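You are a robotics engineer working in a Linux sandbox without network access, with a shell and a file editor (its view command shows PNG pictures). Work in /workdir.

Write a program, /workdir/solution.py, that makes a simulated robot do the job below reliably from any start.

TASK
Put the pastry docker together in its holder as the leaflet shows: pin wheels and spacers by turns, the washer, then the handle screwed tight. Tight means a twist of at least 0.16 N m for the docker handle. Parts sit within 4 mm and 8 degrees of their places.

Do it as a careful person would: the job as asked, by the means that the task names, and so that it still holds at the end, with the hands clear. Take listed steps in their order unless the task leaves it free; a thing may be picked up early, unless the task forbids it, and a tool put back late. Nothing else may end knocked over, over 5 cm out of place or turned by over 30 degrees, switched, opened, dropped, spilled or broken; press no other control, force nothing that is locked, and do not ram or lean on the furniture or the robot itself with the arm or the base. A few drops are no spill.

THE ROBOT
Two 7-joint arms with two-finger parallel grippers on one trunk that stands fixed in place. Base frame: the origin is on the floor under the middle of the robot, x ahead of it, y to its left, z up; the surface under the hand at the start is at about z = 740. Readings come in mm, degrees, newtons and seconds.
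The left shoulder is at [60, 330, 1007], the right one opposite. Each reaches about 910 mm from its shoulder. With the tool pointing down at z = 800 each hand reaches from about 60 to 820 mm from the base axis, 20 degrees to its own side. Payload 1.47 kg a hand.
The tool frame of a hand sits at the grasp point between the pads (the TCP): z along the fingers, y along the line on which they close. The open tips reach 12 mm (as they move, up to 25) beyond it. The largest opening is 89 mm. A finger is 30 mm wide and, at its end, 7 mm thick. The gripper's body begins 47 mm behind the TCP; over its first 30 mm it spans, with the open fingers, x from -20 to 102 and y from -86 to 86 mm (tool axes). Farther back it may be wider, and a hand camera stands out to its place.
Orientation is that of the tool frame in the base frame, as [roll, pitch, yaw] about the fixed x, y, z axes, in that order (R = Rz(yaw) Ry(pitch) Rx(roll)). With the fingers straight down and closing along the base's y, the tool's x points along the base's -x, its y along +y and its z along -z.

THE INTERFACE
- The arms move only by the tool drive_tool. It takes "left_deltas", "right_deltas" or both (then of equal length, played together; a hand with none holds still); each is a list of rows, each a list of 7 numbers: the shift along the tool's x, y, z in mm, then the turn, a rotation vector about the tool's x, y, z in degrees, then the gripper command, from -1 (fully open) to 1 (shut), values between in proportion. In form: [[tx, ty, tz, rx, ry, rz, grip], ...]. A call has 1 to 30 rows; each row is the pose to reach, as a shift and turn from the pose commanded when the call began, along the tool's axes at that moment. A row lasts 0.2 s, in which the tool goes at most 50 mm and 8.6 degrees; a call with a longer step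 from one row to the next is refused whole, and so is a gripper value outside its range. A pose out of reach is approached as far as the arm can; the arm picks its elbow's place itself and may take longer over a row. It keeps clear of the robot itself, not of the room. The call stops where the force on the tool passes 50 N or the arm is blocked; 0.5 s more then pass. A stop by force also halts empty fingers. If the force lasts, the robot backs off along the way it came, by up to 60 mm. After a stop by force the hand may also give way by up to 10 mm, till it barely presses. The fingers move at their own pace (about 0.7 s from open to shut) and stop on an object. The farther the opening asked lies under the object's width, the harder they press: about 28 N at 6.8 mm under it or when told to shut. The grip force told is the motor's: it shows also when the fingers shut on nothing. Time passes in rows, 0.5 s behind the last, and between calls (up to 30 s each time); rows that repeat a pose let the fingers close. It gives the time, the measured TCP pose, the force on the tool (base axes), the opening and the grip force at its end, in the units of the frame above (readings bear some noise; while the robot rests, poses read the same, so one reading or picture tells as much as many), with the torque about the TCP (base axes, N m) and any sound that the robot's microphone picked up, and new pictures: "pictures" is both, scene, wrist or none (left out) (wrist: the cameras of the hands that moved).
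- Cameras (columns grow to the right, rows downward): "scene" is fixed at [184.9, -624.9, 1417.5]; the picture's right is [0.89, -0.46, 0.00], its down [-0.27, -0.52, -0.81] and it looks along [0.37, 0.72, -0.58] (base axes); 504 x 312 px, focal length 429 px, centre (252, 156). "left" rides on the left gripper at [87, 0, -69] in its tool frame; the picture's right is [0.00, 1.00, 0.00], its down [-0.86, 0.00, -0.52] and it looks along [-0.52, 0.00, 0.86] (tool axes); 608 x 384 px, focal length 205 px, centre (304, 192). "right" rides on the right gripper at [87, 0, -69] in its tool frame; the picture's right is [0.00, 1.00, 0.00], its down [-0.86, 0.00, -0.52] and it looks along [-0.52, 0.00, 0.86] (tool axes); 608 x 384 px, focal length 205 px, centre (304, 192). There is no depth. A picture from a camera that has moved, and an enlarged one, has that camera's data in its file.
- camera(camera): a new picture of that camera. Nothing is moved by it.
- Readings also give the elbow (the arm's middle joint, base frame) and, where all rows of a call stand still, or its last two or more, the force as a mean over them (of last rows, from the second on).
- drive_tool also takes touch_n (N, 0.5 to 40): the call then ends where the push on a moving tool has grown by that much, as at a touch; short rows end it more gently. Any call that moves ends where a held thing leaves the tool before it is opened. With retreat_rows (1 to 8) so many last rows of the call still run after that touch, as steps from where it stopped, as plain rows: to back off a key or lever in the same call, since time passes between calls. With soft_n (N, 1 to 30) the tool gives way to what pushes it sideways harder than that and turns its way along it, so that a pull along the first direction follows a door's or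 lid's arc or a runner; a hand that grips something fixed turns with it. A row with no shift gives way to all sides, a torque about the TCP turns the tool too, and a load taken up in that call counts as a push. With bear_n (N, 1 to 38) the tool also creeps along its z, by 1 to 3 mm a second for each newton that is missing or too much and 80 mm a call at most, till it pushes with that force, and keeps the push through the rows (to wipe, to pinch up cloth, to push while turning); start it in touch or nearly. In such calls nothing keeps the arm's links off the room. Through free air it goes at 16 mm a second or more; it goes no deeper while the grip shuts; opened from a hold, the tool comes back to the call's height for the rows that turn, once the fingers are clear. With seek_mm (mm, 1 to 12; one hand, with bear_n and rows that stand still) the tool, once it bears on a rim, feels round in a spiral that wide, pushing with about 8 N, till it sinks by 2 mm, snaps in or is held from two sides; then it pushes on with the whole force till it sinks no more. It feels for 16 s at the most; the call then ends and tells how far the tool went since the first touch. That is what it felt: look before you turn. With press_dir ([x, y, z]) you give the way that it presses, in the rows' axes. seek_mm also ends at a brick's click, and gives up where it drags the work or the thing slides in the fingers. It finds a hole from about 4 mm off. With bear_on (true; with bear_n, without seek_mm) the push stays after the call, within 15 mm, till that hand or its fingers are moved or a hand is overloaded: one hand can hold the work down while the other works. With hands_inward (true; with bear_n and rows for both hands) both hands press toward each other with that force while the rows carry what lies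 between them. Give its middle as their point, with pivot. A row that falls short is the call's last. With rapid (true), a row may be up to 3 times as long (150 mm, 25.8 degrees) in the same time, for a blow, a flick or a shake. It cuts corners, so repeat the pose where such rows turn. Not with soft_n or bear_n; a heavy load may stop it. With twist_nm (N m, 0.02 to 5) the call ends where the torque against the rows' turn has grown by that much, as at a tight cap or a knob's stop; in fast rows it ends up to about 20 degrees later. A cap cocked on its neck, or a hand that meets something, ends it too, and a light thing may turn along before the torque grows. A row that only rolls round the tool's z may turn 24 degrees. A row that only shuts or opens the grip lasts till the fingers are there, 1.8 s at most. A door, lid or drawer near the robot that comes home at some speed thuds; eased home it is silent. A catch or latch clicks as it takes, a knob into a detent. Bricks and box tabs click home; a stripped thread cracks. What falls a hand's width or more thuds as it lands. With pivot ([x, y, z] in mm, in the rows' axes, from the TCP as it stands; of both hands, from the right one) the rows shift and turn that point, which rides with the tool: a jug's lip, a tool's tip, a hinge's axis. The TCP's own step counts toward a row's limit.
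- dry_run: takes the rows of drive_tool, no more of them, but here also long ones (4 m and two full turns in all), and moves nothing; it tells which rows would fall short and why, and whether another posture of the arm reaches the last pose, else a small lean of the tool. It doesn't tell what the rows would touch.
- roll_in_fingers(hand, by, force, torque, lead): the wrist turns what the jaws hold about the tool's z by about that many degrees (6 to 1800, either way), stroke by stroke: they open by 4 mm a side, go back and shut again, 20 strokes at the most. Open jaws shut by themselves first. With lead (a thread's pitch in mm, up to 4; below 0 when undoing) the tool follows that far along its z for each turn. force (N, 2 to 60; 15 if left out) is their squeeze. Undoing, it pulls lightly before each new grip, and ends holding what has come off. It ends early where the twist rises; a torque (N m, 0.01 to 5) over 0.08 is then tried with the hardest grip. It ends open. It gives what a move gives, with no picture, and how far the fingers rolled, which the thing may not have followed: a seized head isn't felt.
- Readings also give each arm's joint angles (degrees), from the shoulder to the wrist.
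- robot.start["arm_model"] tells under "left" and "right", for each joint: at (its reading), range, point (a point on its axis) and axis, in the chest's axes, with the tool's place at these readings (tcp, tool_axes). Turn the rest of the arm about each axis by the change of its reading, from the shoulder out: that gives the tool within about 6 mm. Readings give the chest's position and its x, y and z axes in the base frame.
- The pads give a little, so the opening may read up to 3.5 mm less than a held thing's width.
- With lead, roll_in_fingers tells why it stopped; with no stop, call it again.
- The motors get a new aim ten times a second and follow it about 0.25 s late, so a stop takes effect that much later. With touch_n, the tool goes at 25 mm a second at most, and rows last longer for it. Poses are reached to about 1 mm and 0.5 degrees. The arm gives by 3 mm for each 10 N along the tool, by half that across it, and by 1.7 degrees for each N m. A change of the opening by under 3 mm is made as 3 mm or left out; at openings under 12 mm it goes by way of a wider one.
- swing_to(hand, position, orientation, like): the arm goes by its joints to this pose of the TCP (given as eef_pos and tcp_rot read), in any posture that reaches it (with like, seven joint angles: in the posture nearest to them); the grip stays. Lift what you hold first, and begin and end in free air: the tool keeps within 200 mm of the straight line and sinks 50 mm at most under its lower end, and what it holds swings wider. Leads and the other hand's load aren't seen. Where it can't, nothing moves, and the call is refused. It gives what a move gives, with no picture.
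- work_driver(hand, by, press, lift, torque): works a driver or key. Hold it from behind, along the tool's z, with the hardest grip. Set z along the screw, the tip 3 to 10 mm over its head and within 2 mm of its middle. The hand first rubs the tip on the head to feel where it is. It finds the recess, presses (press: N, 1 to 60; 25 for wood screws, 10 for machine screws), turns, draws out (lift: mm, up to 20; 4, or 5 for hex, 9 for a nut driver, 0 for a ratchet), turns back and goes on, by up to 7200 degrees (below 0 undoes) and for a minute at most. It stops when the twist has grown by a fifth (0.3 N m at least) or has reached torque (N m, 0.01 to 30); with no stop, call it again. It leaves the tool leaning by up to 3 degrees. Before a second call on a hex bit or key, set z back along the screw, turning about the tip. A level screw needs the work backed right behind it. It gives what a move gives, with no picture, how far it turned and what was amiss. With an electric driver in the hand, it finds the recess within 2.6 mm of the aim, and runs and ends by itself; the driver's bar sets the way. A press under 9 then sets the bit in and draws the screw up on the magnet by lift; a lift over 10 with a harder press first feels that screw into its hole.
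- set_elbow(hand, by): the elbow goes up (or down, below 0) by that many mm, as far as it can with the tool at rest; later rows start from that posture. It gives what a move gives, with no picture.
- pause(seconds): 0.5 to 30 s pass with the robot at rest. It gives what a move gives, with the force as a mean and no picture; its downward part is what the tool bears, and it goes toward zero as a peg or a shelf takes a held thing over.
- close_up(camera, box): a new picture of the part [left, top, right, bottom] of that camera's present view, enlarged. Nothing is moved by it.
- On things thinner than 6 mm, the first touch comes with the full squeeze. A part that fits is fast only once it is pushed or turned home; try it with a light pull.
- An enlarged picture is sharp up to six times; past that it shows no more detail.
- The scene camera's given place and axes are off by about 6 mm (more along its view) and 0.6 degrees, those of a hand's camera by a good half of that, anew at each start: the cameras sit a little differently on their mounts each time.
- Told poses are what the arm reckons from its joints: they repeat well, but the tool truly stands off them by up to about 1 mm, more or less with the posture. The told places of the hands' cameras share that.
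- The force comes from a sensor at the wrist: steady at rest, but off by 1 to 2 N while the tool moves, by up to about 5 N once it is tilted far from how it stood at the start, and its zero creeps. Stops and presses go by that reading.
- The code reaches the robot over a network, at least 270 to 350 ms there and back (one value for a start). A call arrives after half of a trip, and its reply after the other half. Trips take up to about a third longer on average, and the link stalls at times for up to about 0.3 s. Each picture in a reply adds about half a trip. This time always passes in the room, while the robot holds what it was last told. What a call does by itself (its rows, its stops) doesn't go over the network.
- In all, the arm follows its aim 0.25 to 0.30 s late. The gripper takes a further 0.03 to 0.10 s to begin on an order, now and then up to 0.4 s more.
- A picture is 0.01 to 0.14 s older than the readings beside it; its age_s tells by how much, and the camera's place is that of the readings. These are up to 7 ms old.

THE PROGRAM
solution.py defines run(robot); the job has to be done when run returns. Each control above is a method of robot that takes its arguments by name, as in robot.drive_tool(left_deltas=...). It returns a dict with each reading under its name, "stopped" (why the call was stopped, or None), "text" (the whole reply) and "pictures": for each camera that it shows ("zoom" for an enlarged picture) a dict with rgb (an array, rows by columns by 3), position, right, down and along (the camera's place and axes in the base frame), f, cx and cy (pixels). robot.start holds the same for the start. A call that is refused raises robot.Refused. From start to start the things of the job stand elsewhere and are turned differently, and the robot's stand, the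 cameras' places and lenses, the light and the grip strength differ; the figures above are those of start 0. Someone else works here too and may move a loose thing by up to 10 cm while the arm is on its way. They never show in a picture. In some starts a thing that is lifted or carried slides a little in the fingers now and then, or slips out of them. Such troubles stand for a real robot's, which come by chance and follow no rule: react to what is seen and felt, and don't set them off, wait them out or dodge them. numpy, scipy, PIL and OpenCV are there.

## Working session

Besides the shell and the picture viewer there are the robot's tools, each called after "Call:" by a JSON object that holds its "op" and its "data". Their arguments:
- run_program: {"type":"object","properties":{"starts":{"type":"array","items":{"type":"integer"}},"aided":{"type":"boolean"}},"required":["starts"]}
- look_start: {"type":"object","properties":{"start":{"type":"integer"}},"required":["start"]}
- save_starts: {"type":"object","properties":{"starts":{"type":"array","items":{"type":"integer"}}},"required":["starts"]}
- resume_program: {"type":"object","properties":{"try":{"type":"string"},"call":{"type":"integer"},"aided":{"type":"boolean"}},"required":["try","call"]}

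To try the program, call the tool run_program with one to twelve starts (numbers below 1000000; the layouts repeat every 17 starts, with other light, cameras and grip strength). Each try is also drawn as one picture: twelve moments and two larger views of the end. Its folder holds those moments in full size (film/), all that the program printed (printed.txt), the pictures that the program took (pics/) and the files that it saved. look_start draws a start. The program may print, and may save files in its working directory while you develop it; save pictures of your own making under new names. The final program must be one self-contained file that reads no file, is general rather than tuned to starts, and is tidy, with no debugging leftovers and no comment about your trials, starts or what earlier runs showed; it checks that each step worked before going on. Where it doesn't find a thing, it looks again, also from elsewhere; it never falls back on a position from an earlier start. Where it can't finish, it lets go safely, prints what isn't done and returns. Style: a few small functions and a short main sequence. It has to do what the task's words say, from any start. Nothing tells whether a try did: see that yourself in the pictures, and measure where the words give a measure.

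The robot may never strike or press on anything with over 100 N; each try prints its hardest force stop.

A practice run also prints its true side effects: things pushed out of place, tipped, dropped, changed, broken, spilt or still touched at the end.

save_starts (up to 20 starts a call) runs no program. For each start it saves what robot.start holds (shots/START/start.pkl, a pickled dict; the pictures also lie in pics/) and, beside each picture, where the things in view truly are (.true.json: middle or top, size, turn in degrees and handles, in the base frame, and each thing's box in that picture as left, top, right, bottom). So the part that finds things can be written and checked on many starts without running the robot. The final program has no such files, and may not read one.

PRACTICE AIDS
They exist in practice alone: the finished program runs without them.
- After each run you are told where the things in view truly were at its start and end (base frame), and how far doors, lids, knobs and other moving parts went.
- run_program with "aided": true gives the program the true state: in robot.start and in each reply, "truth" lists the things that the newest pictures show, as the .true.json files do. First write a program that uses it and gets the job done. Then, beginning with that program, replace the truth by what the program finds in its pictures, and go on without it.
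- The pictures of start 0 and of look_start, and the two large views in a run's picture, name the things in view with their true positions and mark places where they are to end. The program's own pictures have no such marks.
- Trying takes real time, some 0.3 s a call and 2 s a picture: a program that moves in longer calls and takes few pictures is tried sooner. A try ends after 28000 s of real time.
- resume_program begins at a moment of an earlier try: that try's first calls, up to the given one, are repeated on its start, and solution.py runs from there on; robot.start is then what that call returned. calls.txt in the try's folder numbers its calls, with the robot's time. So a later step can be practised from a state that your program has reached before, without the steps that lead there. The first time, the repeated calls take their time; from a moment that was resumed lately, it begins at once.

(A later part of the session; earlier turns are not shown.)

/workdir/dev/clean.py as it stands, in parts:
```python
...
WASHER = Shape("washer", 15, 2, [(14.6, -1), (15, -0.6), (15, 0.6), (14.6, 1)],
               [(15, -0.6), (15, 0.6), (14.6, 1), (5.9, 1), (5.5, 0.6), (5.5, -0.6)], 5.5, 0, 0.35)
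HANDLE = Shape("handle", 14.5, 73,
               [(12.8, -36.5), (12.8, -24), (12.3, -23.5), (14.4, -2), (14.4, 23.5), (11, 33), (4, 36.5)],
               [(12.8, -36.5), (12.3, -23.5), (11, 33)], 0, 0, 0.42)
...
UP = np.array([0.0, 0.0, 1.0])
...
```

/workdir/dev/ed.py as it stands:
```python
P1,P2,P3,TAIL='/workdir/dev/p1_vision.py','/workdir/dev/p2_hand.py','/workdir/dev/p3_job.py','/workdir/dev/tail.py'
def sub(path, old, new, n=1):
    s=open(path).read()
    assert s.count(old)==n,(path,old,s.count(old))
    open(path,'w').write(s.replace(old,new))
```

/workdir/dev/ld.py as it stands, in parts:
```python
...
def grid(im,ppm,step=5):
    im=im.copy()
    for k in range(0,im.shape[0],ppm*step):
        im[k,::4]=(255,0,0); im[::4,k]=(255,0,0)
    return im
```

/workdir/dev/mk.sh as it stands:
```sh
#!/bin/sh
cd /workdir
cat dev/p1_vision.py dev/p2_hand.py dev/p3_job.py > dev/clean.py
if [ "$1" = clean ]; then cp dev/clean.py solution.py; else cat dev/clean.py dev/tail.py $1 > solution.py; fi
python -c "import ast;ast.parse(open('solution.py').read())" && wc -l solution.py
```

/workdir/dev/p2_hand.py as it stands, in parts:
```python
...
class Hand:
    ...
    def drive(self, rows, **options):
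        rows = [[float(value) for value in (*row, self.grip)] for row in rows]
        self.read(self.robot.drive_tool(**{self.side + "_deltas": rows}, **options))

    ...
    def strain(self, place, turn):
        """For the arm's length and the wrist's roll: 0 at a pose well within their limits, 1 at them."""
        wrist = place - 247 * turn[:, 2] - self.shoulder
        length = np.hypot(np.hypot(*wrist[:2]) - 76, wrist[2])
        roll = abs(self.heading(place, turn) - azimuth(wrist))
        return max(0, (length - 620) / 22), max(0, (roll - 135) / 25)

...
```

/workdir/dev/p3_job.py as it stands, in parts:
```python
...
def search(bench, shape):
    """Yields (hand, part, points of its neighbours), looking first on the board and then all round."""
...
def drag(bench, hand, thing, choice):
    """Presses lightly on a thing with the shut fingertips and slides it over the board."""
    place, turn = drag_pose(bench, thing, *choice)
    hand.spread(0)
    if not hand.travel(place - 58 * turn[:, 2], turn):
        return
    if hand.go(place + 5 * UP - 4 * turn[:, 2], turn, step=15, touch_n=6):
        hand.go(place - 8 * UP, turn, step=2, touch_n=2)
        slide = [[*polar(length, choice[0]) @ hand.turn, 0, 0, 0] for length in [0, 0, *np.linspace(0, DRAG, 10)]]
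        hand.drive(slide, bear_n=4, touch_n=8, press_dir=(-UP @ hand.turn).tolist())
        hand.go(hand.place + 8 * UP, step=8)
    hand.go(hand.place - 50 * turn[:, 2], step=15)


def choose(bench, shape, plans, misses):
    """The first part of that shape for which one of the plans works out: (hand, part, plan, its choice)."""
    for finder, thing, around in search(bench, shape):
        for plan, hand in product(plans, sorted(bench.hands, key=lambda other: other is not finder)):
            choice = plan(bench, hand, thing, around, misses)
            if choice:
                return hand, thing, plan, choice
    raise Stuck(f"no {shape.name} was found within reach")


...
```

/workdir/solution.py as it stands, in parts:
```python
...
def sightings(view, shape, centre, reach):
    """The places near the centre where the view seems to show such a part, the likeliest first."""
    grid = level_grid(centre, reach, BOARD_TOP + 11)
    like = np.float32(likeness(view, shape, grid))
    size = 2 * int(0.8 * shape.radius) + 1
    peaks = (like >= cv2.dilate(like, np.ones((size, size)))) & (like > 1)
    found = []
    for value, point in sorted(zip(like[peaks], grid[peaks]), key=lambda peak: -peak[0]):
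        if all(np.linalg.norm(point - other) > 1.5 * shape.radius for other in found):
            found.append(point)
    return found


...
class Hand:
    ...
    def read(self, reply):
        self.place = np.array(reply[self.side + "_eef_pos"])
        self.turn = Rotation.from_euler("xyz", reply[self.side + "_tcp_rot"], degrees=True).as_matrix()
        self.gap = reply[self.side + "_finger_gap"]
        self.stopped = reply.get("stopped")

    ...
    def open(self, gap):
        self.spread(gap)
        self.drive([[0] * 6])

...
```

```bash
cd /workdir; awk '/RING 10/{f=1} f' runs/027_start10/log.txt | grep -v "axle True\|pegs\|on_axle" | cut -c1-165 | head -70
```

```text
[269 468s] RING 10 washer cpu 68
[274 472s]   recognise handle [ 628.  -245.2  766. ] -> handle [ 622.1 -245.1  772.1] tilt 95.9 az -27 match 0.69 err [ 0.1 -0.1  3.1] truetilt 93
[274 472s]   plan right (np.float64(-27.490482047251867), 0, 0)
[281 490s]   take True [ 621.9 -245.5  783.9] gap 27.6 handle [ 622.  -244.9  770.6] tilt 92.5 az -29 match 0.75 err [0.  0.1 1.6] truetilt 93
[282 492s]   pick True gap 27.6
[283 492s]   inspect True gap 27.6 handle [ 622.5 -245.7  795.1] tilt 92.4 az -29 match 0.65 err [ 0.5 -0.7  1.1] truetilt 92 [-0.3 -0.4 13.6]
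[283 492s]   put_on False [ 622.6 -246.1  808.7]
[286 498s]   spot [ -20. -224. -177.]
[287 498s]   inspect True gap 27.6 handle [ 571.6 -208.4  961.5] tilt 92.6 az -91 match 0.58 err [-0.4 -0.4  0.5] truetilt 93 [-0.6 -0.6 13.8]
[290 503s]   inspect True gap 27.6 handle [ 570.  -292.5  791.6] tilt 90.0 az -90 match 0.63 err [ 0.  -0.5  0.6] truetilt 90 [-0.6 -0.6 14.1]
[292 509s]     drive_tool right [570.1, -292.4, 783.8] gap 27.6 ['stopped in row 11 (right hand): the force on the tool changed by as much as was asked; the commande
[294 512s]   set_down [ 569.  -289.9  843.9]
[300 519s]   recognise handle [ 571.  -298.2  766. ] -> handle [ 571.3 -293.4  769.8] tilt 93.2 az -90 match 0.71 err [ 0.3 -0.4  0.8] truetilt 93
[300 519s]   plan right (np.float64(90.04383093217918), -50, 0)
[308 542s]   take True [ 571.2 -313.   784.5] gap 27.6 handle [ 571.3 -294.2  769.3] tilt 93.1 az -90 match 0.77 err [ 0.3 -1.2  0.3] truetilt 93
[309 543s]   pick True gap 27.6
[310 543s]   inspect True gap 27.6 handle [ 572.  -294.   794.5] tilt 93.1 az -90 match 0.59 err [ 1.  -2.   0.5] truetilt 92 [ 0.5  1.2 23.7]
[310 543s]   put_on False [ 570.9 -312.6  809.3]
[314 554s]   spot [ -20. -224. -177.]
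[315 554s]   inspect True gap 27.6 handle [ 569.5 -209.5  950.4] tilt 43.0 az 90 match 0.60 err [0.5 1.5 0.4] truetilt 42 [ 0.3  0.1 24.5]
[318 560s]   inspect True gap 27.6 handle [ 569.4 -292.8  813.1] tilt 0.3 az -163 match 0.58 err [0.4 0.2 2.1] truetilt 1 [ 0.3  0.6 24.3]
[320 566s]     drive_tool right [570.3, -310.0, 811.0] gap 27.6 ['stopped in row 10 (right hand): the force on the tool changed by as much as was asked; the commande
[322 569s]   set_down [ 571.3 -350.4  855.8]
[328 577s]   recognise handle [ 567.  -286.2  766. ] -> handle [ 570.1 -294.   793.1] tilt 0.7 az 95 match 0.75 err [ 1.1 -0.   2.1] truetilt 0
[328 577s]   plan right (270, 0, 0)
[335 593s]   take True [ 569.9 -293.   804.4] gap 27.3 handle [ 569.9 -293.2  792.4] tilt 0.2 az 124 match 0.69 err [0.9 0.8 1.4] truetilt 0
[336 594s]   pick True gap 27.3
[337 594s]   inspect True gap 27.3 handle [ 569.7 -293.8  817.5] tilt 0.2 az 115 match 0.55 err [-0.3  0.2  1.5] truetilt 0 [ 0.6  0.5 11.9]
[339 601s]     drive_tool right [584.6, -127.2, 993.7] gap 0.0 ['heard: thud']
[339 601s]   DROPPED handle at [ -5.4 -58.   61.7] gap 0.0
[339 601s]   put_on False [ 584.6 -127.2  993.7]
[346 609s]   recognise handle [ 602.  -120.2  766. ] -> handle [ 598.8 -133.9  770.7] tilt 88.9 az 70 match 0.73 err [-0.2 -0.9  2.7] truetilt 89
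[346 609s]   plan right None
[346 609s]   plan left None
[346 609s]   plan_drag right (300, 25, 1, 0)
[351 627s]     drive_tool right [601.7, -138.4, 806.7] gap 0.0 ['stopped in row 9 (right hand): the force on the tool changed by as much as was asked; the commanded 
[352 629s]     drive_tool right [602.6, -138.7, 806.6] gap 0.0 ['stopped in row 4 (right hand): the force on the tool changed by as much as was asked; the commanded 
[354 632s]   DRAG [ 612.7 -157.2  860. ]
[364 648s]   recognise handle [ 603.2 -117.5  766. ] -> handle [ 599.4 -133.5  770.5] tilt 89.2 az 70 match 0.72 err [ 0.4 -0.5  2.5] truetilt 89
[364 648s]   plan right None
[364 648s]   plan left None
[364 648s]   plan_drag right (300, 25, -1, 0)
[369 665s]     drive_tool right [601.7, -137.1, 806.6] gap 0.0 ['stopped in row 8 (right hand): the force on the tool changed by as much as was asked; the commanded 
[370 667s]     drive_tool right [603.1, -137.3, 806.9] gap 0.0 ['stopped in row 4 (right hand): the force on the tool changed by as much as was asked; the commanded 
[372 670s]   DRAG [ 613.8 -156.   860.1]
[382 684s]   recognise handle [ 603.4 -117.9  766. ] -> handle [ 599.3 -132.9  770.4] tilt 88.8 az 70 match 0.73 err [ 0.3 -0.9  2.4] truetilt 89
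[382 684s]   plan_drag right (225, 25, 1, 0)
[387 701s]     drive_tool right [596.2, -135.7, 806.5] gap 0.0 ['stopped in row 8 (right hand): the force on the tool changed by as much as was asked; the commanded 
[388 704s]     drive_tool right [583.0, -148.7, 805.7] gap 0.0 ['stopped in row 9 (right hand): the force on the tool changed by as much as was asked; the commanded 
[390 706s]   DRAG [ 567.6 -164.   858.9]
[400 722s]   recognise handle [ 597.2 -124.7  766. ] -> handle [ 593.9 -137.9  770.1] tilt 88.8 az 70 match 0.71 err [-0.1 -0.9  2.1] truetilt 89
[400 722s]   plan right None
[400 722s]   plan left None
[400 722s]   plan_drag right (285, 45, 1, 0)
[405 740s]     drive_tool right [597.6, -150.9, 803.4] gap 0.0 ['stopped in row 8 (right hand): the force on the tool changed by as much as was asked; the commanded 
[406 742s]     drive_tool right [598.7, -151.0, 803.3] gap 0.0 ['stopped in row 3 (right hand): the force on the tool changed by as much as was asked; the commanded 
[408 745s]   DRAG [ 607.8 -185.6  846.2]
[418 762s]   recognise handle [ 597.5 -123.6  766. ] -> handle [ 594.1 -137.4  770. ] tilt 88.8 az 70 match 0.72 err [ 0.1 -0.4  2. ] truetilt 89
[418 762s]   plan right None
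[418 762s]   plan left None
[418 762s]   plan_drag right (210, 25, -1, 0)
[424 785s]     drive_tool right [590.6, -140.1, 806.4] gap 0.0 ['stopped in row 9 (right hand): the force on the tool changed by as much as was asked; the commanded 
[425 787s]     drive_tool right [581.4, -141.7, 805.9] gap 0.0 ['stopped in row 7 (right hand): the force on the tool changed by as much as was asked; the commanded 
[427 790s]   DRAG [ 562.7 -152.5  859.9]
[438 812s]   recognise handle [ 594.4 -124.1  766. ] -> handle [ 591.4 -137.7  770. ] tilt 88.9 az 71 match 0.71 err [0.4 0.3 2. ] truetilt 89
[438 812s]   plan_drag right (210, 45, 1, 0)
[443 828s]     drive_tool right [579.9, -144.6, 803.4] gap 0.0 ['stopped in row 8 (right hand): the force on the tool changed by as much as was asked; the commanded 
[444 830s]     drive_tool right [581.3, -144.6, 803.2] gap 0.0 ['stopped in row 4 (right hand): the force on the tool changed by as much as was asked; the commanded 
[446 833s]   DRAG [ 550.4 -161.7  846.5]
[456 849s]   recognise handle [ 594.3 -124.5  766. ] -> handle [ 591.5 -137.8  770.2] tilt 88.9 az 71 match 0.72 err [ 0.5 -0.8  2.2] truetilt 89
```

```bash
cd /workdir/dev; python - <<'EOF'
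from ed import *
sub(P3, "hand.drive(slide, bear_n=4, touch_n=8,", "hand.drive(slide, bear_n=4, touch_n=8 if thing.shape is WASHER else 14,")
sub(P3, '''    for finder, thing, around in search(bench, shape):
        for plan, hand in product(plans, sorted(bench.hands, key=lambda other: other is not finder)):
''', '''    short = [hand for hand in bench.hands if shape in (WASHER, HANDLE) and hand.strain(bench.tip + 42 * UP, hand.square)[0] > 1]
    for finder, thing, around in search(bench, shape):
        for plan, hand in product(plans, sorted(bench.hands, key=lambda other: (other in short, other is not finder))):
''')
sub(P3, '''    """The first part of that shape for which one of the plans works out: (hand, part, plan, its choice)."""
''', '''    """The first part of that shape for which one of the plans works out: (hand, part, plan, its choice).

    The hand that saw it comes first, unless the part has to be held straight and that arm is too short for the axle.
    """
''')
EOF
cd ..; sed -i 's/^_N = 3/_N = 4/' dev/x_res.py; dev/mk.sh dev/x_res.py; sed -n 339,343p runs/027_start10/calls.txt; sed -n 465,470p runs/027_start7/calls.txt
```

```text
1158 solution.py
339 601.1 s drive_tool
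340 602.6 s drive_tool
341 603.0 s close_up
342 606.9 s drive_tool
343 607.2 s camera
465 788.9 s drive_tool
466 790.8 s drive_tool
467 792.4 s drive_tool
468 798.2 s drive_tool
469 799.4 s drive_tool
470 799.7 s close_up
```

Call:
{"op": "resume_program", "data": {"try": "027_start10", "call": 341, "aided": true}}

```text
start 10: the program ran to its end; ended at 937 s after 122 calls; force stops 0; side effects: none; picture: runs/028_start10/film.png
truly, at the start (base frame, mm): pin wheel middle [675.0, 145.0, 767.0], turned -90.0 degrees; spacer middle [505.0, -180.0, 764.0], turned -90.0 degrees; pin wheel middle [675.0, 45.0, 767.0], turned -83.0 degrees; spacer middle [505.0, -245.0, 764.0], turned -90.0 degrees; pin wheel middle [585.0, 145.0, 767.0], turned -76.0 degrees; spacer middle [575.0, -180.0, 764.0], turned -90.0 degrees; pin wheel middle [585.0, 45.0, 767.0], turned -69.0 degrees; spacer middle [574.0, -246.0, 764.0], turned -91.0 degrees; pin wheel middle [502.0, 95.0, 767.0], turned -62.0 degrees; brass washer middle [655.0, -180.0, 764.0], turned -90.0 degrees; docker handle middle [620.0, -243.0, 769.0], turned -111.0 degrees; docker axle middle [590.0, -70.0, 844.0], turned -90.0 degrees; green prep board middle [590.0, -70.0, 770.0], turned -90.0 degrees
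truly, at the end (base frame, mm): pin wheel middle [590.0, -70.0, 891.0], turned -89.0 degrees; pin wheel middle [590.0, -70.0, 852.0], turned -91.0 degrees; pin wheel middle [590.0, -70.0, 911.0], turned -74.0 degrees; pin wheel middle [590.0, -70.0, 832.0], turned -76.0 degrees; spacer middle [590.0, -70.0, 901.0], turned 136.0 degrees; pin wheel middle [590.0, -70.0, 871.0], turned 151.0 degrees; brass washer middle [590.0, -70.0, 917.0], turned -92.0 degrees; docker handle middle [590.0, -70.0, 957.0], turned 41.0 degrees; docker axle middle [590.0, -70.0, 844.0], turned -90.0 degrees; green prep board middle [590.0, -70.0, 770.0], turned -90.0 degrees; docker leaflet middle [855.0, -22.0, 873.0], turned -92.0 degrees
done 10
```

Call:
{"op": "resume_program", "data": {"try": "027_start7", "call": 342, "aided": true}}

```text
start 7: the program ran to its end; ended at 1118 s after 245 calls; force stops 0; side effects: none; picture: runs/029_start7/film.png
truly, at the start (base frame, mm): pin wheel middle [725.0, 145.0, 767.0], turned -90.0 degrees; spacer middle [555.0, -180.0, 764.0], turned -90.0 degrees; pin wheel middle [725.0, 45.0, 767.0], turned -83.0 degrees; spacer middle [555.0, -245.0, 764.0], turned -90.0 degrees; pin wheel middle [635.0, 145.0, 767.0], turned -76.0 degrees; spacer middle [625.0, -180.0, 764.0], turned -90.0 degrees; pin wheel middle [635.0, 45.0, 767.0], turned -69.0 degrees; spacer middle [625.0, -245.0, 764.0], turned -90.0 degrees; pin wheel middle [552.0, 95.0, 767.0], turned -62.0 degrees; brass washer middle [705.0, -180.0, 764.0], turned -90.0 degrees; docker handle middle [658.0, -304.0, 768.0], turned -146.0 degrees; docker axle middle [640.0, -70.0, 844.0], turned -90.0 degrees; green prep board middle [640.0, -70.0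, 770.0], turned -90.0 degrees
truly, at the end (base frame, mm): pin wheel middle [641.0, -71.0, 832.0], turned -90.0 degrees; pin wheel middle [641.0, -71.0, 911.0], turned -83.0 degrees; pin wheel middle [641.0, -71.0, 852.0], turned -73.0 degrees; pin wheel middle [641.0, -71.0, 891.0], turned -69.0 degrees; spacer middle [641.0, -71.0, 901.0], turned -88.0 degrees; pin wheel middle [641.0, -71.0, 871.0], turned -59.0 degrees; brass washer middle [641.0, -71.0, 917.0], turned 22.0 degrees; docker handle middle [641.0, -70.0, 957.0], turned -24.0 degrees; docker axle middle [641.0, -70.0, 844.0], turned -90.0 degrees; green prep board middle [640.0, -70.0, 770.0], turned -90.0 degrees; docker leaflet middle [921.0, 2.0, 873.0], turned -87.0 degrees
done 10
```

```bash
cd /workdir; dev/mk.sh clean; for i in 1 2 3; do cp dev/p${i}_*.py dev/p$i.bak029; done; python - <<'EOF'
import ast, re
src = open("solution.py").read()
tree = ast.parse(src)
names = [n.name for n in ast.walk(tree) if isinstance(n, (ast.FunctionDef, ast.ClassDef))]
names += [t.id for n in tree.body if isinstance(n, ast.Assign) for t in n.targets if isinstance(t, ast.Name)]
names += [a.asname or a.name for n in tree.body if isinstance(n, (ast.Import, ast.ImportFrom)) for a in n.names]
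print("used once:", [n for n in names if len(re.findall(r"\b%s\b" % n, src)) < 2])
for f in ast.walk(tree):
    if isinstance(f, ast.FunctionDef):
        stored = {n.id for n in ast.walk(f) if isinstance(n, ast.Name) and isinstance(n.ctx, ast.Store)} | {a.arg for a in f.args.args}
        loaded = {n.id for n in ast.walk(f) if isinstance(n, ast.Name) and isinstance(n.ctx, ast.Load)}
        if stored - loaded - {"_", "self"}:
            print("unused in", f.name, stored - loaded - {"_", "self"})
print("longest line", max(map(len, src.split("\n"))), "longest function", max((f.end_lineno - f.lineno, f.name) for f in ast.walk(tree) if isinstance(f, ast.FunctionDef)))
EOF
grep -n -i "truth\|pickle\|_say\|debug\|trial\|[^.]open(\|print(" solution.py; ls runs | sed 's/.*start//' | sort -un | tr '\n' ' '; ls shots 2>/dev/null | sort -n | tr '\n' ' '
```

```text
1006 solution.py
used once: ['run']
unused in sightings {'value'}
longest line 139 longest function (26, 'put_on')
493:    def open(self, gap):
1002:        print("The pastry docker is put together and its handle is tight.")
1005:        print(f"Not finished: {trouble}. Still to be fitted: {', '.join(missing)}.")
0 1 2 3 4 5 6 7 8 9 10 12 13 15 17 19 20 22 23 24 29 32 35 38 40 41 42 43 44 45 47 48 49 50 51 53 54 56 60 63 65 67 75 78 83 89 0 1 2 3 4 5 6 7 8 9 10 11 12 13 14 15 16 
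```

```bash
cd /workdir/dev; python - <<'EOF'
from ed import *
sub(P1, "    for value, point in sorted(zip(like[peaks], grid[peaks]), key=lambda peak: -peak[0]):\n", "    for point in grid[peaks][np.argsort(-like[peaks], kind=\"stable\")]:\n")
EOF
cd ..; dev/mk.sh clean; md5sum solution.py
```

```text
1006 solution.py
6dc3a4706e54f79ad4346527059aa9a2  solution.py
```

Call:
{"op": "run_program", "data": {"starts": [1000,1001,1002,1003,1004,1005,1006,1007,1008,1009,1010,1011], "aided": false}}

```text
start 1000: the program ran to its end; ended at 666 s after 323 calls; force stops 0; side effects: none; picture: runs/030_start1000/film.png
truly, at the start (base frame, mm): pin wheel middle [675.0, 145.0, 767.0], turned -90.0 degrees; spacer middle [505.0, -180.0, 764.0], turned -90.0 degrees; pin wheel middle [675.0, 45.0, 767.0], turned -83.0 degrees; spacer middle [505.0, -245.0, 764.0], turned -90.0 degrees; pin wheel middle [585.0, 145.0, 767.0], turned -76.0 degrees; spacer middle [575.0, -180.0, 764.0], turned -90.0 degrees; pin wheel middle [585.0, 45.0, 767.0], turned -69.0 degrees; spacer middle [575.0, -245.0, 764.0], turned -90.0 degrees; pin wheel middle [502.0, 95.0, 767.0], turned -62.0 degrees; brass washer middle [655.0, -180.0, 764.0], turned -90.0 degrees; docker handle middle [671.0, -251.0, 768.0], turned -120.0 degrees; docker axle middle [590.0, -70.0, 844.0], turned -90.0 degrees; green prep board middle [590.0, -70.0, 770.0], turned -90.0 degrees
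truly, at the end (base frame, mm): pin wheel middle [590.0, -70.0, 832.0], turned -90.0 degrees; pin wheel middle [590.0, -70.0, 871.0], turned -91.0 degrees; spacer middle [590.0, -70.0, 881.0], turned -87.0 degrees; pin wheel middle [590.0, -70.0, 852.0], turned -74.0 degrees; pin wheel middle [590.0, -71.0, 911.0], turned -72.0 degrees; spacer middle [590.0, -70.0, 901.0], turned -89.0 degrees; pin wheel middle [590.0, -71.0, 891.0], turned -61.0 degrees; brass washer middle [590.0, -71.0, 917.0], turned -84.0 degrees; docker handle middle [590.0, -70.0, 957.0], turned -25.0 degrees; docker axle middle [590.0, -70.0, 844.0], turned -90.0 degrees; green prep board middle [590.0, -70.0, 770.0], turned -90.0 degrees
The pastry docker is put together and its handle is tight.

start 1001: the program ran to its end; ended at 674 s after 325 calls; force stops 0; side effects: none; picture: runs/030_start1001/film.png
truly, at the start (base frame, mm): pin wheel middle [675.0, 295.0, 767.0], turned -90.0 degrees; spacer middle [505.0, -30.0, 764.0], turned -90.0 degrees; pin wheel middle [675.0, 195.0, 767.0], turned -83.0 degrees; spacer middle [505.0, -95.0, 764.0], turned -90.0 degrees; pin wheel middle [585.0, 295.0, 767.0], turned -76.0 degrees; spacer middle [575.0, -30.0, 764.0], turned -90.0 degrees; pin wheel middle [585.0, 195.0, 767.0], turned -69.0 degrees; spacer middle [575.0, -95.0, 764.0], turned -90.0 degrees; pin wheel middle [502.0, 245.0, 767.0], turned -62.0 degrees; brass washer middle [655.0, -30.0, 764.0], turned -90.0 degrees; docker handle middle [661.0, -76.0, 769.0], turned 32.0 degrees; docker axle middle [590.0, 80.0, 844.0], turned -90.0 degrees; green prep board middle [590.0, 80.0, 770.0], turned -90.0 degrees
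truly, at the end (base frame, mm): pin wheel middle [591.0, 80.0, 891.0], turned -92.0 degrees; pin wheel middle [590.0, 80.0, 852.0], turned -81.0 degrees; pin wheel middle [591.0, 80.0, 911.0], turned -77.0 degrees; pin wheel middle [590.0, 80.0, 832.0], turned -68.0 degrees; spacer middle [590.0, 80.0, 901.0], turned -89.0 degrees; pin wheel middle [590.0, 80.0, 871.0], turned -62.0 degrees; brass washer middle [591.0, 80.0, 917.0], turned -70.0 degrees; docker handle middle [590.0, 80.0, 957.0], turned -117.0 degrees; docker axle middle [590.0, 80.0, 844.0], turned -92.0 degrees; green prep board middle [590.0, 80.0, 770.0], turned -90.0 degrees
The pastry docker is put together and its handle is tight.

start 1002: the program ran to its end; ended at 678 s after 323 calls; force stops 0; side effects: none; picture: runs/030_start1002/film.png
truly, at the start (base frame, mm): pin wheel middle [675.0, 195.0, 767.0], turned -90.0 degrees; spacer middle [505.0, -130.0, 764.0], turned -90.0 degrees; pin wheel middle [675.0, 95.0, 767.0], turned -83.0 degrees; spacer middle [505.0, -195.0, 764.0], turned -90.0 degrees; pin wheel middle [585.0, 195.0, 767.0], turned -76.0 degrees; spacer middle [575.0, -130.0, 764.0], turned -90.0 degrees; pin wheel middle [585.0, 95.0, 767.0], turned -69.0 degrees; spacer middle [575.0, -195.0, 764.0], turned -90.0 degrees; pin wheel middle [502.0, 145.0, 767.0], turned -62.0 degrees; brass washer middle [655.0, -130.0, 764.0], turned -90.0 degrees; docker handle middle [659.0, -211.0, 768.0], turned -37.0 degrees; docker axle middle [590.0, -20.0, 844.0], turned -90.0 degrees; green prep board middle [590.0, -20.0, 770.0], turned -90.0 degrees
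truly, at the end (base frame, mm): pin wheel middle [591.0, -20.0, 832.0], turned -91.0 degrees; pin wheel middle [591.0, -20.0, 911.0], turned -84.0 degrees; pin wheel middle [591.0, -20.0, 852.0], turned -75.0 degrees; pin wheel middle [590.0, -20.0, 891.0], turned -74.0 degrees; spacer middle [591.0, -20.0, 901.0], turned -92.0 degrees; pin wheel middle [591.0, -20.0, 871.0], turned -61.0 degrees; brass washer middle [591.0, -20.0, 917.0], turned -78.0 degrees; docker handle middle [590.0, -20.0, 957.0], turned -25.0 degrees; docker axle middle [590.0, -20.0, 844.0], turned -91.0 degrees
The pastry docker is put together and its handle is tight.

start 1003: the program ran to its end; ended at 669 s after 323 calls; force stops 0; side effects: none; picture: runs/030_start1003/film.png
truly, at the start (base frame, mm): pin wheel middle [675.0, 195.0, 767.0], turned -90.0 degrees; spacer middle [505.0, -130.0, 764.0], turned -90.0 degrees; pin wheel middle [675.0, 95.0, 767.0], turned -83.0 degrees; spacer middle [505.0, -195.0, 764.0], turned -90.0 degrees; pin wheel middle [585.0, 195.0, 767.0], turned -76.0 degrees; spacer middle [575.0, -130.0, 764.0], turned -90.0 degrees; pin wheel middle [585.0, 95.0, 767.0], turned -69.0 degrees; spacer middle [575.0, -195.0, 764.0], turned -90.0 degrees; pin wheel middle [502.0, 145.0, 767.0], turned -62.0 degrees; brass washer middle [655.0, -130.0, 764.0], turned -90.0 degrees; docker handle middle [626.0, -240.0, 768.0], turned 120.0 degrees; docker axle middle [590.0, -20.0, 844.0], turned -90.0 degrees; green prep board middle [590.0, -20.0, 770.0], turned -90.0 degrees
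truly, at the end (base frame, mm): pin wheel middle [590.0, -20.0, 832.0], turned -90.0 degrees; pin wheel middle [590.0, -20.0, 871.0], turned -83.0 degrees; pin wheel middle [590.0, -20.0, 911.0], turned -74.0 degrees; pin wheel middle [590.0, -20.0, 891.0], turned -70.0 degrees; spacer middle [590.0, -20.0, 901.0], turned -89.0 degrees; pin wheel middle [590.0, -20.0, 852.0], turned -60.0 degrees; brass washer middle [590.0, -20.0, 917.0], turned -89.0 degrees; docker handle middle [590.0, -20.0, 957.0], turned -115.0 degrees; docker axle middle [590.0, -20.0, 844.0], turned -91.0 degrees
The pastry docker is put together and its handle is tight.

start 1004: the program ran to its end; ended at 602 s after 295 calls; force stops 0; side effects: none; picture: runs/030_start1004/film.png
truly, at the start (base frame, mm): pin wheel middle [675.0, 245.0, 767.0], turned -90.0 degrees; spacer middle [505.0, -80.0, 764.0], turned -90.0 degrees; pin wheel middle [675.0, 145.0, 767.0], turned -83.0 degrees; spacer middle [505.0, -145.0, 764.0], turned -90.0 degrees; pin wheel middle [585.0, 245.0, 767.0], turned -76.0 degrees; spacer middle [575.0, -80.0, 764.0], turned -90.0 degrees; pin wheel middle [585.0, 145.0, 767.0], turned -69.0 degrees; spacer middle [575.0, -145.0, 764.0], turned -90.0 degrees; pin wheel middle [502.0, 195.0, 767.0], turned -62.0 degrees; brass washer middle [655.0, -80.0, 764.0], turned -90.0 degrees; docker handle middle [700.0, -137.0, 768.0], turned 76.0 degrees; docker axle middle [590.0, 30.0, 844.0], turned -90.0 degrees
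truly, at the end (base frame, mm): pin wheel middle [590.0, 30.0, 832.0], turned -90.0 degrees; pin wheel middle [590.0, 30.0, 911.0], turned -84.0 degrees; pin wheel middle [590.0, 29.0, 852.0], turned -77.0 degrees; pin wheel middle [590.0, 29.0, 891.0], turned -70.0 degrees; spacer middle [590.0, 29.0, 901.0], turned -92.0 degrees; pin wheel middle [590.0, 30.0, 871.0], turned -61.0 degrees; brass washer middle [590.0, 30.0, 917.0], turned -90.0 degrees; docker handle middle [590.0, 30.0, 957.0], turned -24.0 degrees; docker axle middle [590.0, 30.0, 844.0], turned -91.0 degrees
The pastry docker is put together and its handle is tight.

start 1005: the program ran to its end; ended at 609 s after 295 calls; force stops 0; side effects: none; picture: runs/030_start1005/film.png
truly, at the start (base frame, mm): pin wheel middle [725.0, 195.0, 767.0], turned -90.0 degrees; spacer middle [555.0, -130.0, 764.0], turned -90.0 degrees; pin wheel middle [725.0, 95.0, 767.0], turned -83.0 degrees; spacer middle [555.0, -195.0, 764.0], turned -90.0 degrees; pin wheel middle [635.0, 195.0, 767.0], turned -76.0 degrees; spacer middle [625.0, -130.0, 764.0], turned -90.0 degrees; pin wheel middle [635.0, 95.0, 767.0], turned -69.0 degrees; spacer middle [625.0, -195.0, 764.0], turned -90.0 degrees; pin wheel middle [552.0, 145.0, 767.0], turned -62.0 degrees; brass washer middle [705.0, -130.0, 764.0], turned -90.0 degrees; docker handle middle [745.0, -241.0, 769.0], turned 102.0 degrees; docker axle middle [640.0, -20.0, 844.0], turned -90.0 degrees; green prep board middle [640.0, -20.0, 770.0], turned -90.0 degrees
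truly, at the end (base frame, mm): pin wheel middle [640.0, -20.0, 871.0], turned -91.0 degrees; pin wheel middle [640.0, -20.0, 911.0], turned -85.0 degrees; pin wheel middle [640.0, -21.0, 852.0], turned -74.0 degrees; pin wheel middle [640.0, -21.0, 832.0], turned -76.0 degrees; spacer middle [640.0, -21.0, 901.0], turned -92.0 degrees; pin wheel middle [640.0, -20.0, 891.0], turned -63.0 degrees; brass washer middle [640.0, -20.0, 917.0], turned -92.0 degrees; docker handle middle [640.0, -20.0, 957.0], turned -53.0 degrees; docker axle middle [640.0, -20.0, 844.0], turned -92.0 degrees
The pastry docker is put together and its handle is tight.

start 1006: the program ran to its end; ended at 618 s after 298 calls; force stops 0; side effects: none; picture: runs/030_start1006/film.png
truly, at the start (base frame, mm): pin wheel middle [675.0, 95.0, 767.0], turned -90.0 degrees; spacer middle [505.0, -230.0, 764.0], turned -90.0 degrees; pin wheel middle [675.0, -5.0, 767.0], turned -83.0 degrees; spacer middle [505.0, -295.0, 764.0], turned -90.0 degrees; pin wheel middle [585.0, 95.0, 767.0], turned -76.0 degrees; spacer middle [575.0, -230.0, 764.0], turned -90.0 degrees; pin wheel middle [585.0, -5.0, 767.0], turned -69.0 degrees; spacer middle [573.0, -295.0, 764.0], turned -91.0 degrees; pin wheel middle [502.0, 45.0, 767.0], turned -62.0 degrees; brass washer middle [655.0, -230.0, 764.0], turned -90.0 degrees; docker handle middle [599.0, -287.0, 768.0], turned -176.0 degrees; docker axle middle [590.0, -120.0, 844.0], turned -90.0 degrees; green prep board middle [590.0, -120.0, 770.0], turned -90.0 degrees
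truly, at the end (base frame, mm): pin wheel middle [590.0, -120.0, 871.0], turned -89.0 degrees; pin wheel middle [590.0, -120.0, 832.0], turned -89.0 degrees; pin wheel middle [590.0, -120.0, 911.0], turned -74.0 degrees; pin wheel middle [590.0, -120.0, 852.0], turned -73.0 degrees; spacer middle [590.0, -120.0, 901.0], turned -179.0 degrees; pin wheel middle [590.0, -121.0, 891.0], turned -61.0 degrees; brass washer middle [590.0, -121.0, 917.0], turned -88.0 degrees; docker handle middle [590.0, -120.0, 957.0], turned -26.0 degrees; docker axle middle [590.0, -120.0, 844.0], turned -89.0 degrees; green prep board middle [590.0, -120.0, 770.0], turned -90.0 degrees
The pastry docker is put together and its handle is tight.

start 1007: the program ran to its end; ended at 608 s after 293 calls; force stops 0; side effects: none; picture: runs/030_start1007/film.png
truly, at the start (base frame, mm): pin wheel middle [675.0, 195.0, 767.0], turned -90.0 degrees; spacer middle [505.0, -130.0, 764.0], turned -90.0 degrees; pin wheel middle [675.0, 95.0, 767.0], turned -83.0 degrees; spacer middle [505.0, -195.0, 764.0], turned -90.0 degrees; pin wheel middle [585.0, 195.0, 767.0], turned -76.0 degrees; spacer middle [575.0, -130.0, 764.0], turned -90.0 degrees; pin wheel middle [585.0, 95.0, 767.0], turned -69.0 degrees; spacer middle [575.0, -195.0, 764.0], turned -90.0 degrees; pin wheel middle [502.0, 145.0, 767.0], turned -62.0 degrees; brass washer middle [655.0, -130.0, 764.0], turned -90.0 degrees; docker handle middle [722.0, -220.0, 768.0], turned 70.0 degrees; docker axle middle [590.0, -20.0, 844.0], turned -90.0 degrees; green prep board middle [590.0, -20.0, 770.0], turned -90.0 degrees
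truly, at the end (base frame, mm): pin wheel middle [590.0, -21.0, 891.0], turned -90.0 degrees; pin wheel middle [590.0, -20.0, 832.0], turned -82.0 degrees; pin wheel middle [590.0, -21.0, 911.0], turned -75.0 degrees; pin wheel middle [590.0, -21.0, 852.0], turned -69.0 degrees; spacer middle [590.0, -21.0, 901.0], turned -87.0 degrees; pin wheel middle [590.0, -21.0, 871.0], turned -60.0 degrees; brass washer middle [590.0, -21.0, 917.0], turned -90.0 degrees; docker handle middle [590.0, -20.0, 957.0], turned -24.0 degrees; docker axle middle [590.0, -20.0, 844.0], turned -90.0 degrees
The pastry docker is put together and its handle is tight.

start 1008: the program ran to its end; ended at 681 s after 324 calls; force stops 0; side effects: none; picture: runs/030_start1008/film.png
truly, at the start (base frame, mm): pin wheel middle [675.0, 195.0, 767.0], turned -90.0 degrees; spacer middle [505.0, -130.0, 764.0], turned -90.0 degrees; pin wheel middle [675.0, 95.0, 767.0], turned -83.0 degrees; spacer middle [505.0, -195.0, 764.0], turned -90.0 degrees; pin wheel middle [585.0, 195.0, 767.0], turned -76.0 degrees; spacer middle [575.0, -130.0, 764.0], turned -90.0 degrees; pin wheel middle [585.0, 95.0, 767.0], turned -69.0 degrees; spacer middle [575.0, -195.0, 764.0], turned -90.0 degrees; pin wheel middle [502.0, 145.0, 767.0], turned -62.0 degrees; brass washer middle [655.0, -130.0, 764.0], turned -90.0 degrees; docker handle middle [725.0, -177.0, 768.0], turned 37.0 degrees; docker axle middle [590.0, -20.0, 844.0], turned -90.0 degrees; green prep board middle [590.0, -20.0, 770.0], turned -90.0 degrees
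truly, at the end (base frame, mm): pin wheel middle [590.0, -21.0, 891.0], turned -91.0 degrees; pin wheel middle [590.0, -20.0, 832.0], turned -78.0 degrees; pin wheel middle [590.0, -21.0, 911.0], turned -77.0 degrees; pin wheel middle [590.0, -20.0, 852.0], turned -66.0 degrees; spacer middle [590.0, -21.0, 901.0], turned -92.0 degrees; pin wheel middle [590.0, -21.0, 871.0], turned -64.0 degrees; brass washer middle [590.0, -21.0, 917.0], turned -92.0 degrees; docker handle middle [590.0, -20.0, 957.0], turned -25.0 degrees; docker axle middle [590.0, -20.0, 844.0], turned -91.0 degrees
The pastry docker is put together and its handle is tight.

start 1009: the program ran to its end; ended at 634 s after 307 calls; force stops 0; side effects: none; picture: runs/030_start1009/film.png
truly, at the start (base frame, mm): pin wheel middle [675.0, 195.0, 767.0], turned -90.0 degrees; spacer middle [505.0, -130.0, 764.0], turned -90.0 degrees; pin wheel middle [675.0, 95.0, 767.0], turned -83.0 degrees; spacer middle [505.0, -195.0, 764.0], turned -90.0 degrees; pin wheel middle [585.0, 195.0, 767.0], turned -76.0 degrees; spacer middle [575.0, -130.0, 764.0], turned -90.0 degrees; pin wheel middle [585.0, 95.0, 767.0], turned -69.0 degrees; spacer middle [575.0, -195.0, 764.0], turned -90.0 degrees; pin wheel middle [502.0, 145.0, 767.0], turned -62.0 degrees; brass washer middle [655.0, -130.0, 764.0], turned -90.0 degrees; docker handle middle [744.0, -188.0, 764.0], turned 71.0 degrees; docker axle middle [590.0, -20.0, 844.0], turned -90.0 degrees; green prep board middle [590.0, -20.0, 770.0], turned -90.0 degrees
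truly, at the end (base frame, mm): pin wheel middle [590.0, -21.0, 871.0], turned -93.0 degrees; pin wheel middle [590.0, -20.0, 911.0], turned -84.0 degrees; pin wheel middle [590.0, -20.0, 891.0], turned -78.0 degrees; pin wheel middle [590.0, -20.0, 832.0], turned -73.0 degrees; spacer middle [590.0, -20.0, 901.0], turned -159.0 degrees; pin wheel middle [590.0, -21.0, 852.0], turned -60.0 degrees; brass washer middle [590.0, -20.0, 917.0], turned -89.0 degrees; docker handle middle [590.0, -20.0, 957.0], turned -24.0 degrees; docker axle middle [590.0, -20.0, 844.0], turned -92.0 degrees
The pastry docker is put together and its handle is tight.

start 1010: the program ran to its end; ended at 651 s after 323 calls; force stops 0; side effects: none; picture: runs/030_start1010/film.png
truly, at the start (base frame, mm): pin wheel middle [725.0, 145.0, 767.0], turned -90.0 degrees; spacer middle [555.0, -180.0, 764.0], turned -90.0 degrees; pin wheel middle [725.0, 45.0, 767.0], turned -83.0 degrees; spacer middle [555.0, -245.0, 764.0], turned -90.0 degrees; pin wheel middle [635.0, 145.0, 767.0], turned -76.0 degrees; spacer middle [625.0, -180.0, 764.0], turned -90.0 degrees; pin wheel middle [635.0, 45.0, 767.0], turned -69.0 degrees; spacer middle [625.0, -245.0, 764.0], turned -90.0 degrees; pin wheel middle [552.0, 95.0, 767.0], turned -62.0 degrees; brass washer middle [705.0, -180.0, 764.0], turned -90.0 degrees; docker handle middle [658.0, -304.0, 768.0], turned -146.0 degrees; docker axle middle [640.0, -70.0, 844.0], turned -90.0 degrees; green prep board middle [640.0, -70.0, 770.0], turned -90.0 degrees
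truly, at the end (base frame, mm): pin wheel middle [640.0, -70.0, 891.0], turned -91.0 degrees; pin wheel middle [641.0, -70.0, 852.0], turned -102.0 degrees; pin wheel middle [640.0, -70.0, 911.0], turned -75.0 degrees; pin wheel middle [640.0, -70.0, 832.0], turned -74.0 degrees; spacer middle [641.0, -70.0, 901.0], turned -102.0 degrees; pin wheel middle [640.0, -70.0, 871.0], turned -62.0 degrees; brass washer middle [641.0, -70.0, 917.0], turned -89.0 degrees; docker handle middle [640.0, -70.0, 957.0], turned -25.0 degrees; docker axle middle [640.0, -70.0, 844.0], turned -91.0 degrees
The pastry docker is put together and its handle is tight.

start 1011: the program ran to its end; ended at 637 s after 313 calls; force stops 0; side effects: none; picture: runs/030_start1011/film.png
truly, at the start (base frame, mm): pin wheel middle [675.0, 195.0, 767.0], turned -90.0 degrees; spacer middle [505.0, -130.0, 764.0], turned -90.0 degrees; pin wheel middle [675.0, 95.0, 767.0], turned -83.0 degrees; spacer middle [505.0, -195.0, 764.0], turned -90.0 degrees; pin wheel middle [585.0, 195.0, 767.0], turned -76.0 degrees; spacer middle [575.0, -130.0, 764.0], turned -90.0 degrees; pin wheel middle [585.0, 95.0, 767.0], turned -69.0 degrees; spacer middle [575.0, -195.0, 764.0], turned -90.0 degrees; pin wheel middle [502.0, 145.0, 767.0], turned -62.0 degrees; brass washer middle [655.0, -130.0, 764.0], turned -90.0 degrees; docker handle middle [718.0, -177.0, 768.0], turned 106.0 degrees; docker axle middle [590.0, -20.0, 844.0], turned -90.0 degrees
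truly, at the end (base frame, mm): pin wheel middle [590.0, -20.0, 832.0], turned -89.0 degrees; pin wheel middle [590.0, -20.0, 911.0], turned -77.0 degrees; pin wheel middle [590.0, -21.0, 852.0], turned -68.0 degrees; pin wheel middle [590.0, -21.0, 891.0], turned -68.0 degrees; spacer middle [590.0, -20.0, 901.0], turned -89.0 degrees; pin wheel middle [590.0, -20.0, 871.0], turned -62.0 degrees; brass washer middle [590.0, -20.0, 917.0], turned -88.0 degrees; docker handle middle [590.0, -20.0, 957.0], turned -23.0 degrees; docker axle middle [590.0, -20.0, 844.0], turned -89.0 degrees
The pastry docker is put together and its handle is tight.
```

View /workdir/runs/030_start1009/film.png

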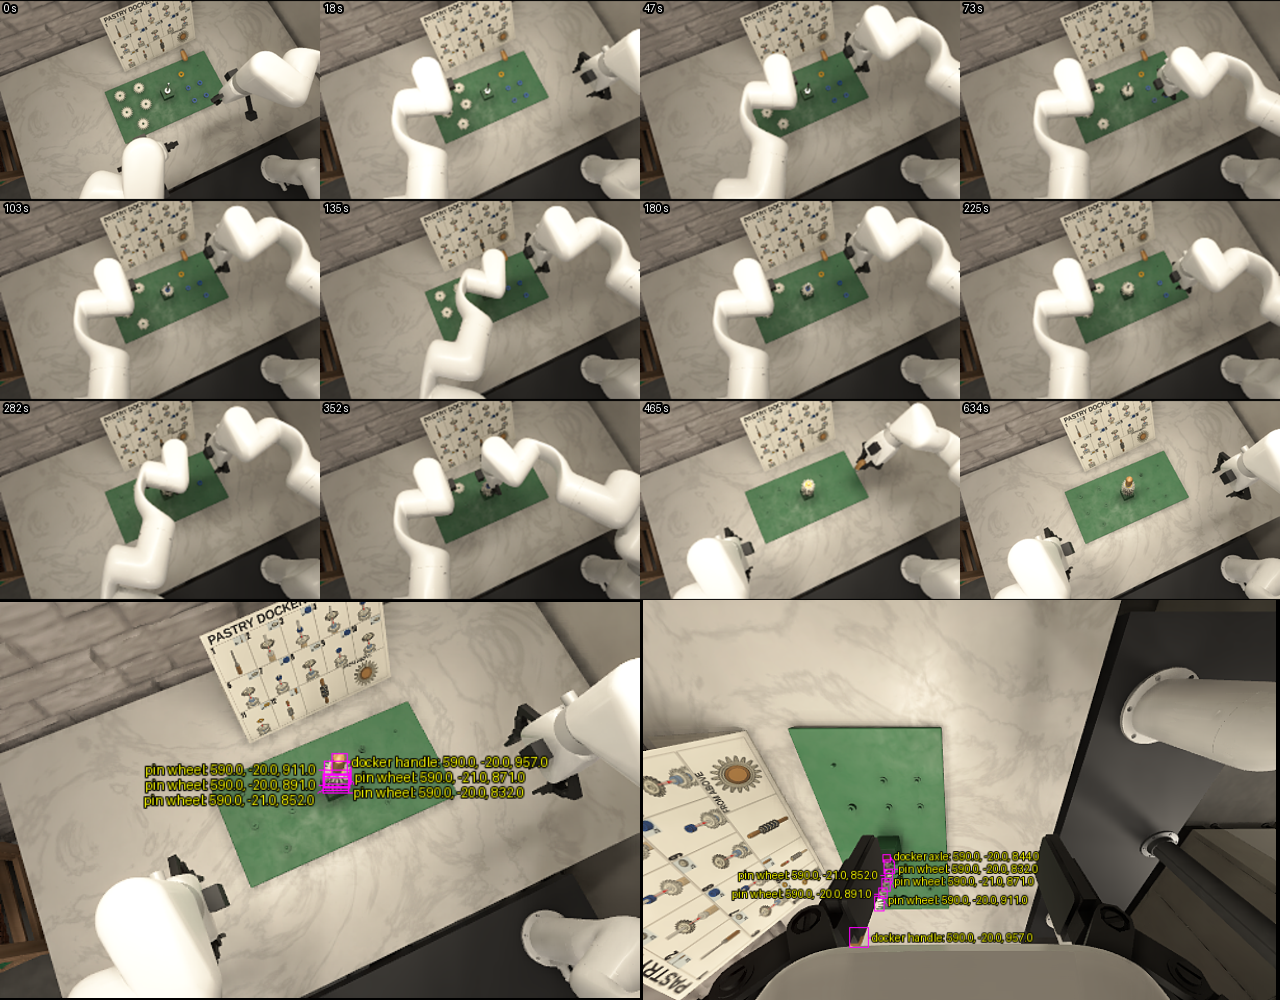

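```bash
cd /workdir; md5sum solution.py runs/030_start1000/solution.py; for d in runs/030_start*; do echo $(basename $d) $(awk '{c[$4]++} END {for (k in c) printf "%s=%d ", k, c[k]}' $d/calls.txt); done; ls runs/030_start1009 runs/030_start1009/film; ls dev/x_*.py; grep -l "twist_nm\|ft_torque" dev/*.py
```

```text
6dc3a4706e54f79ad4346527059aa9a2  solution.py
6dc3a4706e54f79ad4346527059aa9a2  runs/030_start1000/solution.py
030_start1000 camera=21 drive_tool=222 swing_to=2 roll_in_fingers=2 close_up=76
030_start1001 camera=21 drive_tool=224 swing_to=2 roll_in_fingers=2 close_up=76
030_start1002 camera=21 drive_tool=222 swing_to=2 roll_in_fingers=2 close_up=76
030_start1003 camera=21 drive_tool=222 swing_to=2 roll_in_fingers=2 close_up=76
030_start1004 camera=19 drive_tool=202 swing_to=2 roll_in_fingers=2 close_up=70
030_start1005 camera=19 drive_tool=202 swing_to=2 roll_in_fingers=2 close_up=70
030_start1006 camera=19 drive_tool=204 swing_to=2 roll_in_fingers=2 close_up=71
030_start1007 camera=19 drive_tool=202 swing_to=2 roll_in_fingers=2 close_up=68
030_start1008 camera=21 drive_tool=224 swing_to=2 roll_in_fingers=2 close_up=75
030_start1009 camera=21 drive_tool=209 swing_to=3 roll_in_fingers=2 close_up=72
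030_start1010 camera=21 drive_tool=222 swing_to=2 roll_in_fingers=2 close_up=76
030_start1011 camera=21 drive_tool=216 swing_to=3 roll_in_fingers=2 close_up=71
runs/030_start1009:
calls.txt
film
film.png
pics
printed.txt
solution.py

runs/030_start1009/film:
00_0s.png
01_18s.png
02_47s.png
03_73s.png
04_103s.png
05_135s.png
06_180s.png
07_225s.png
08_282s.png
09_352s.png
10_465s.png
11_634s.png
dev/x_drop.py
dev/x_geom.py
dev/x_res.py
dev/x_wash.py
dev/base.py
dev/x_wash.py
```

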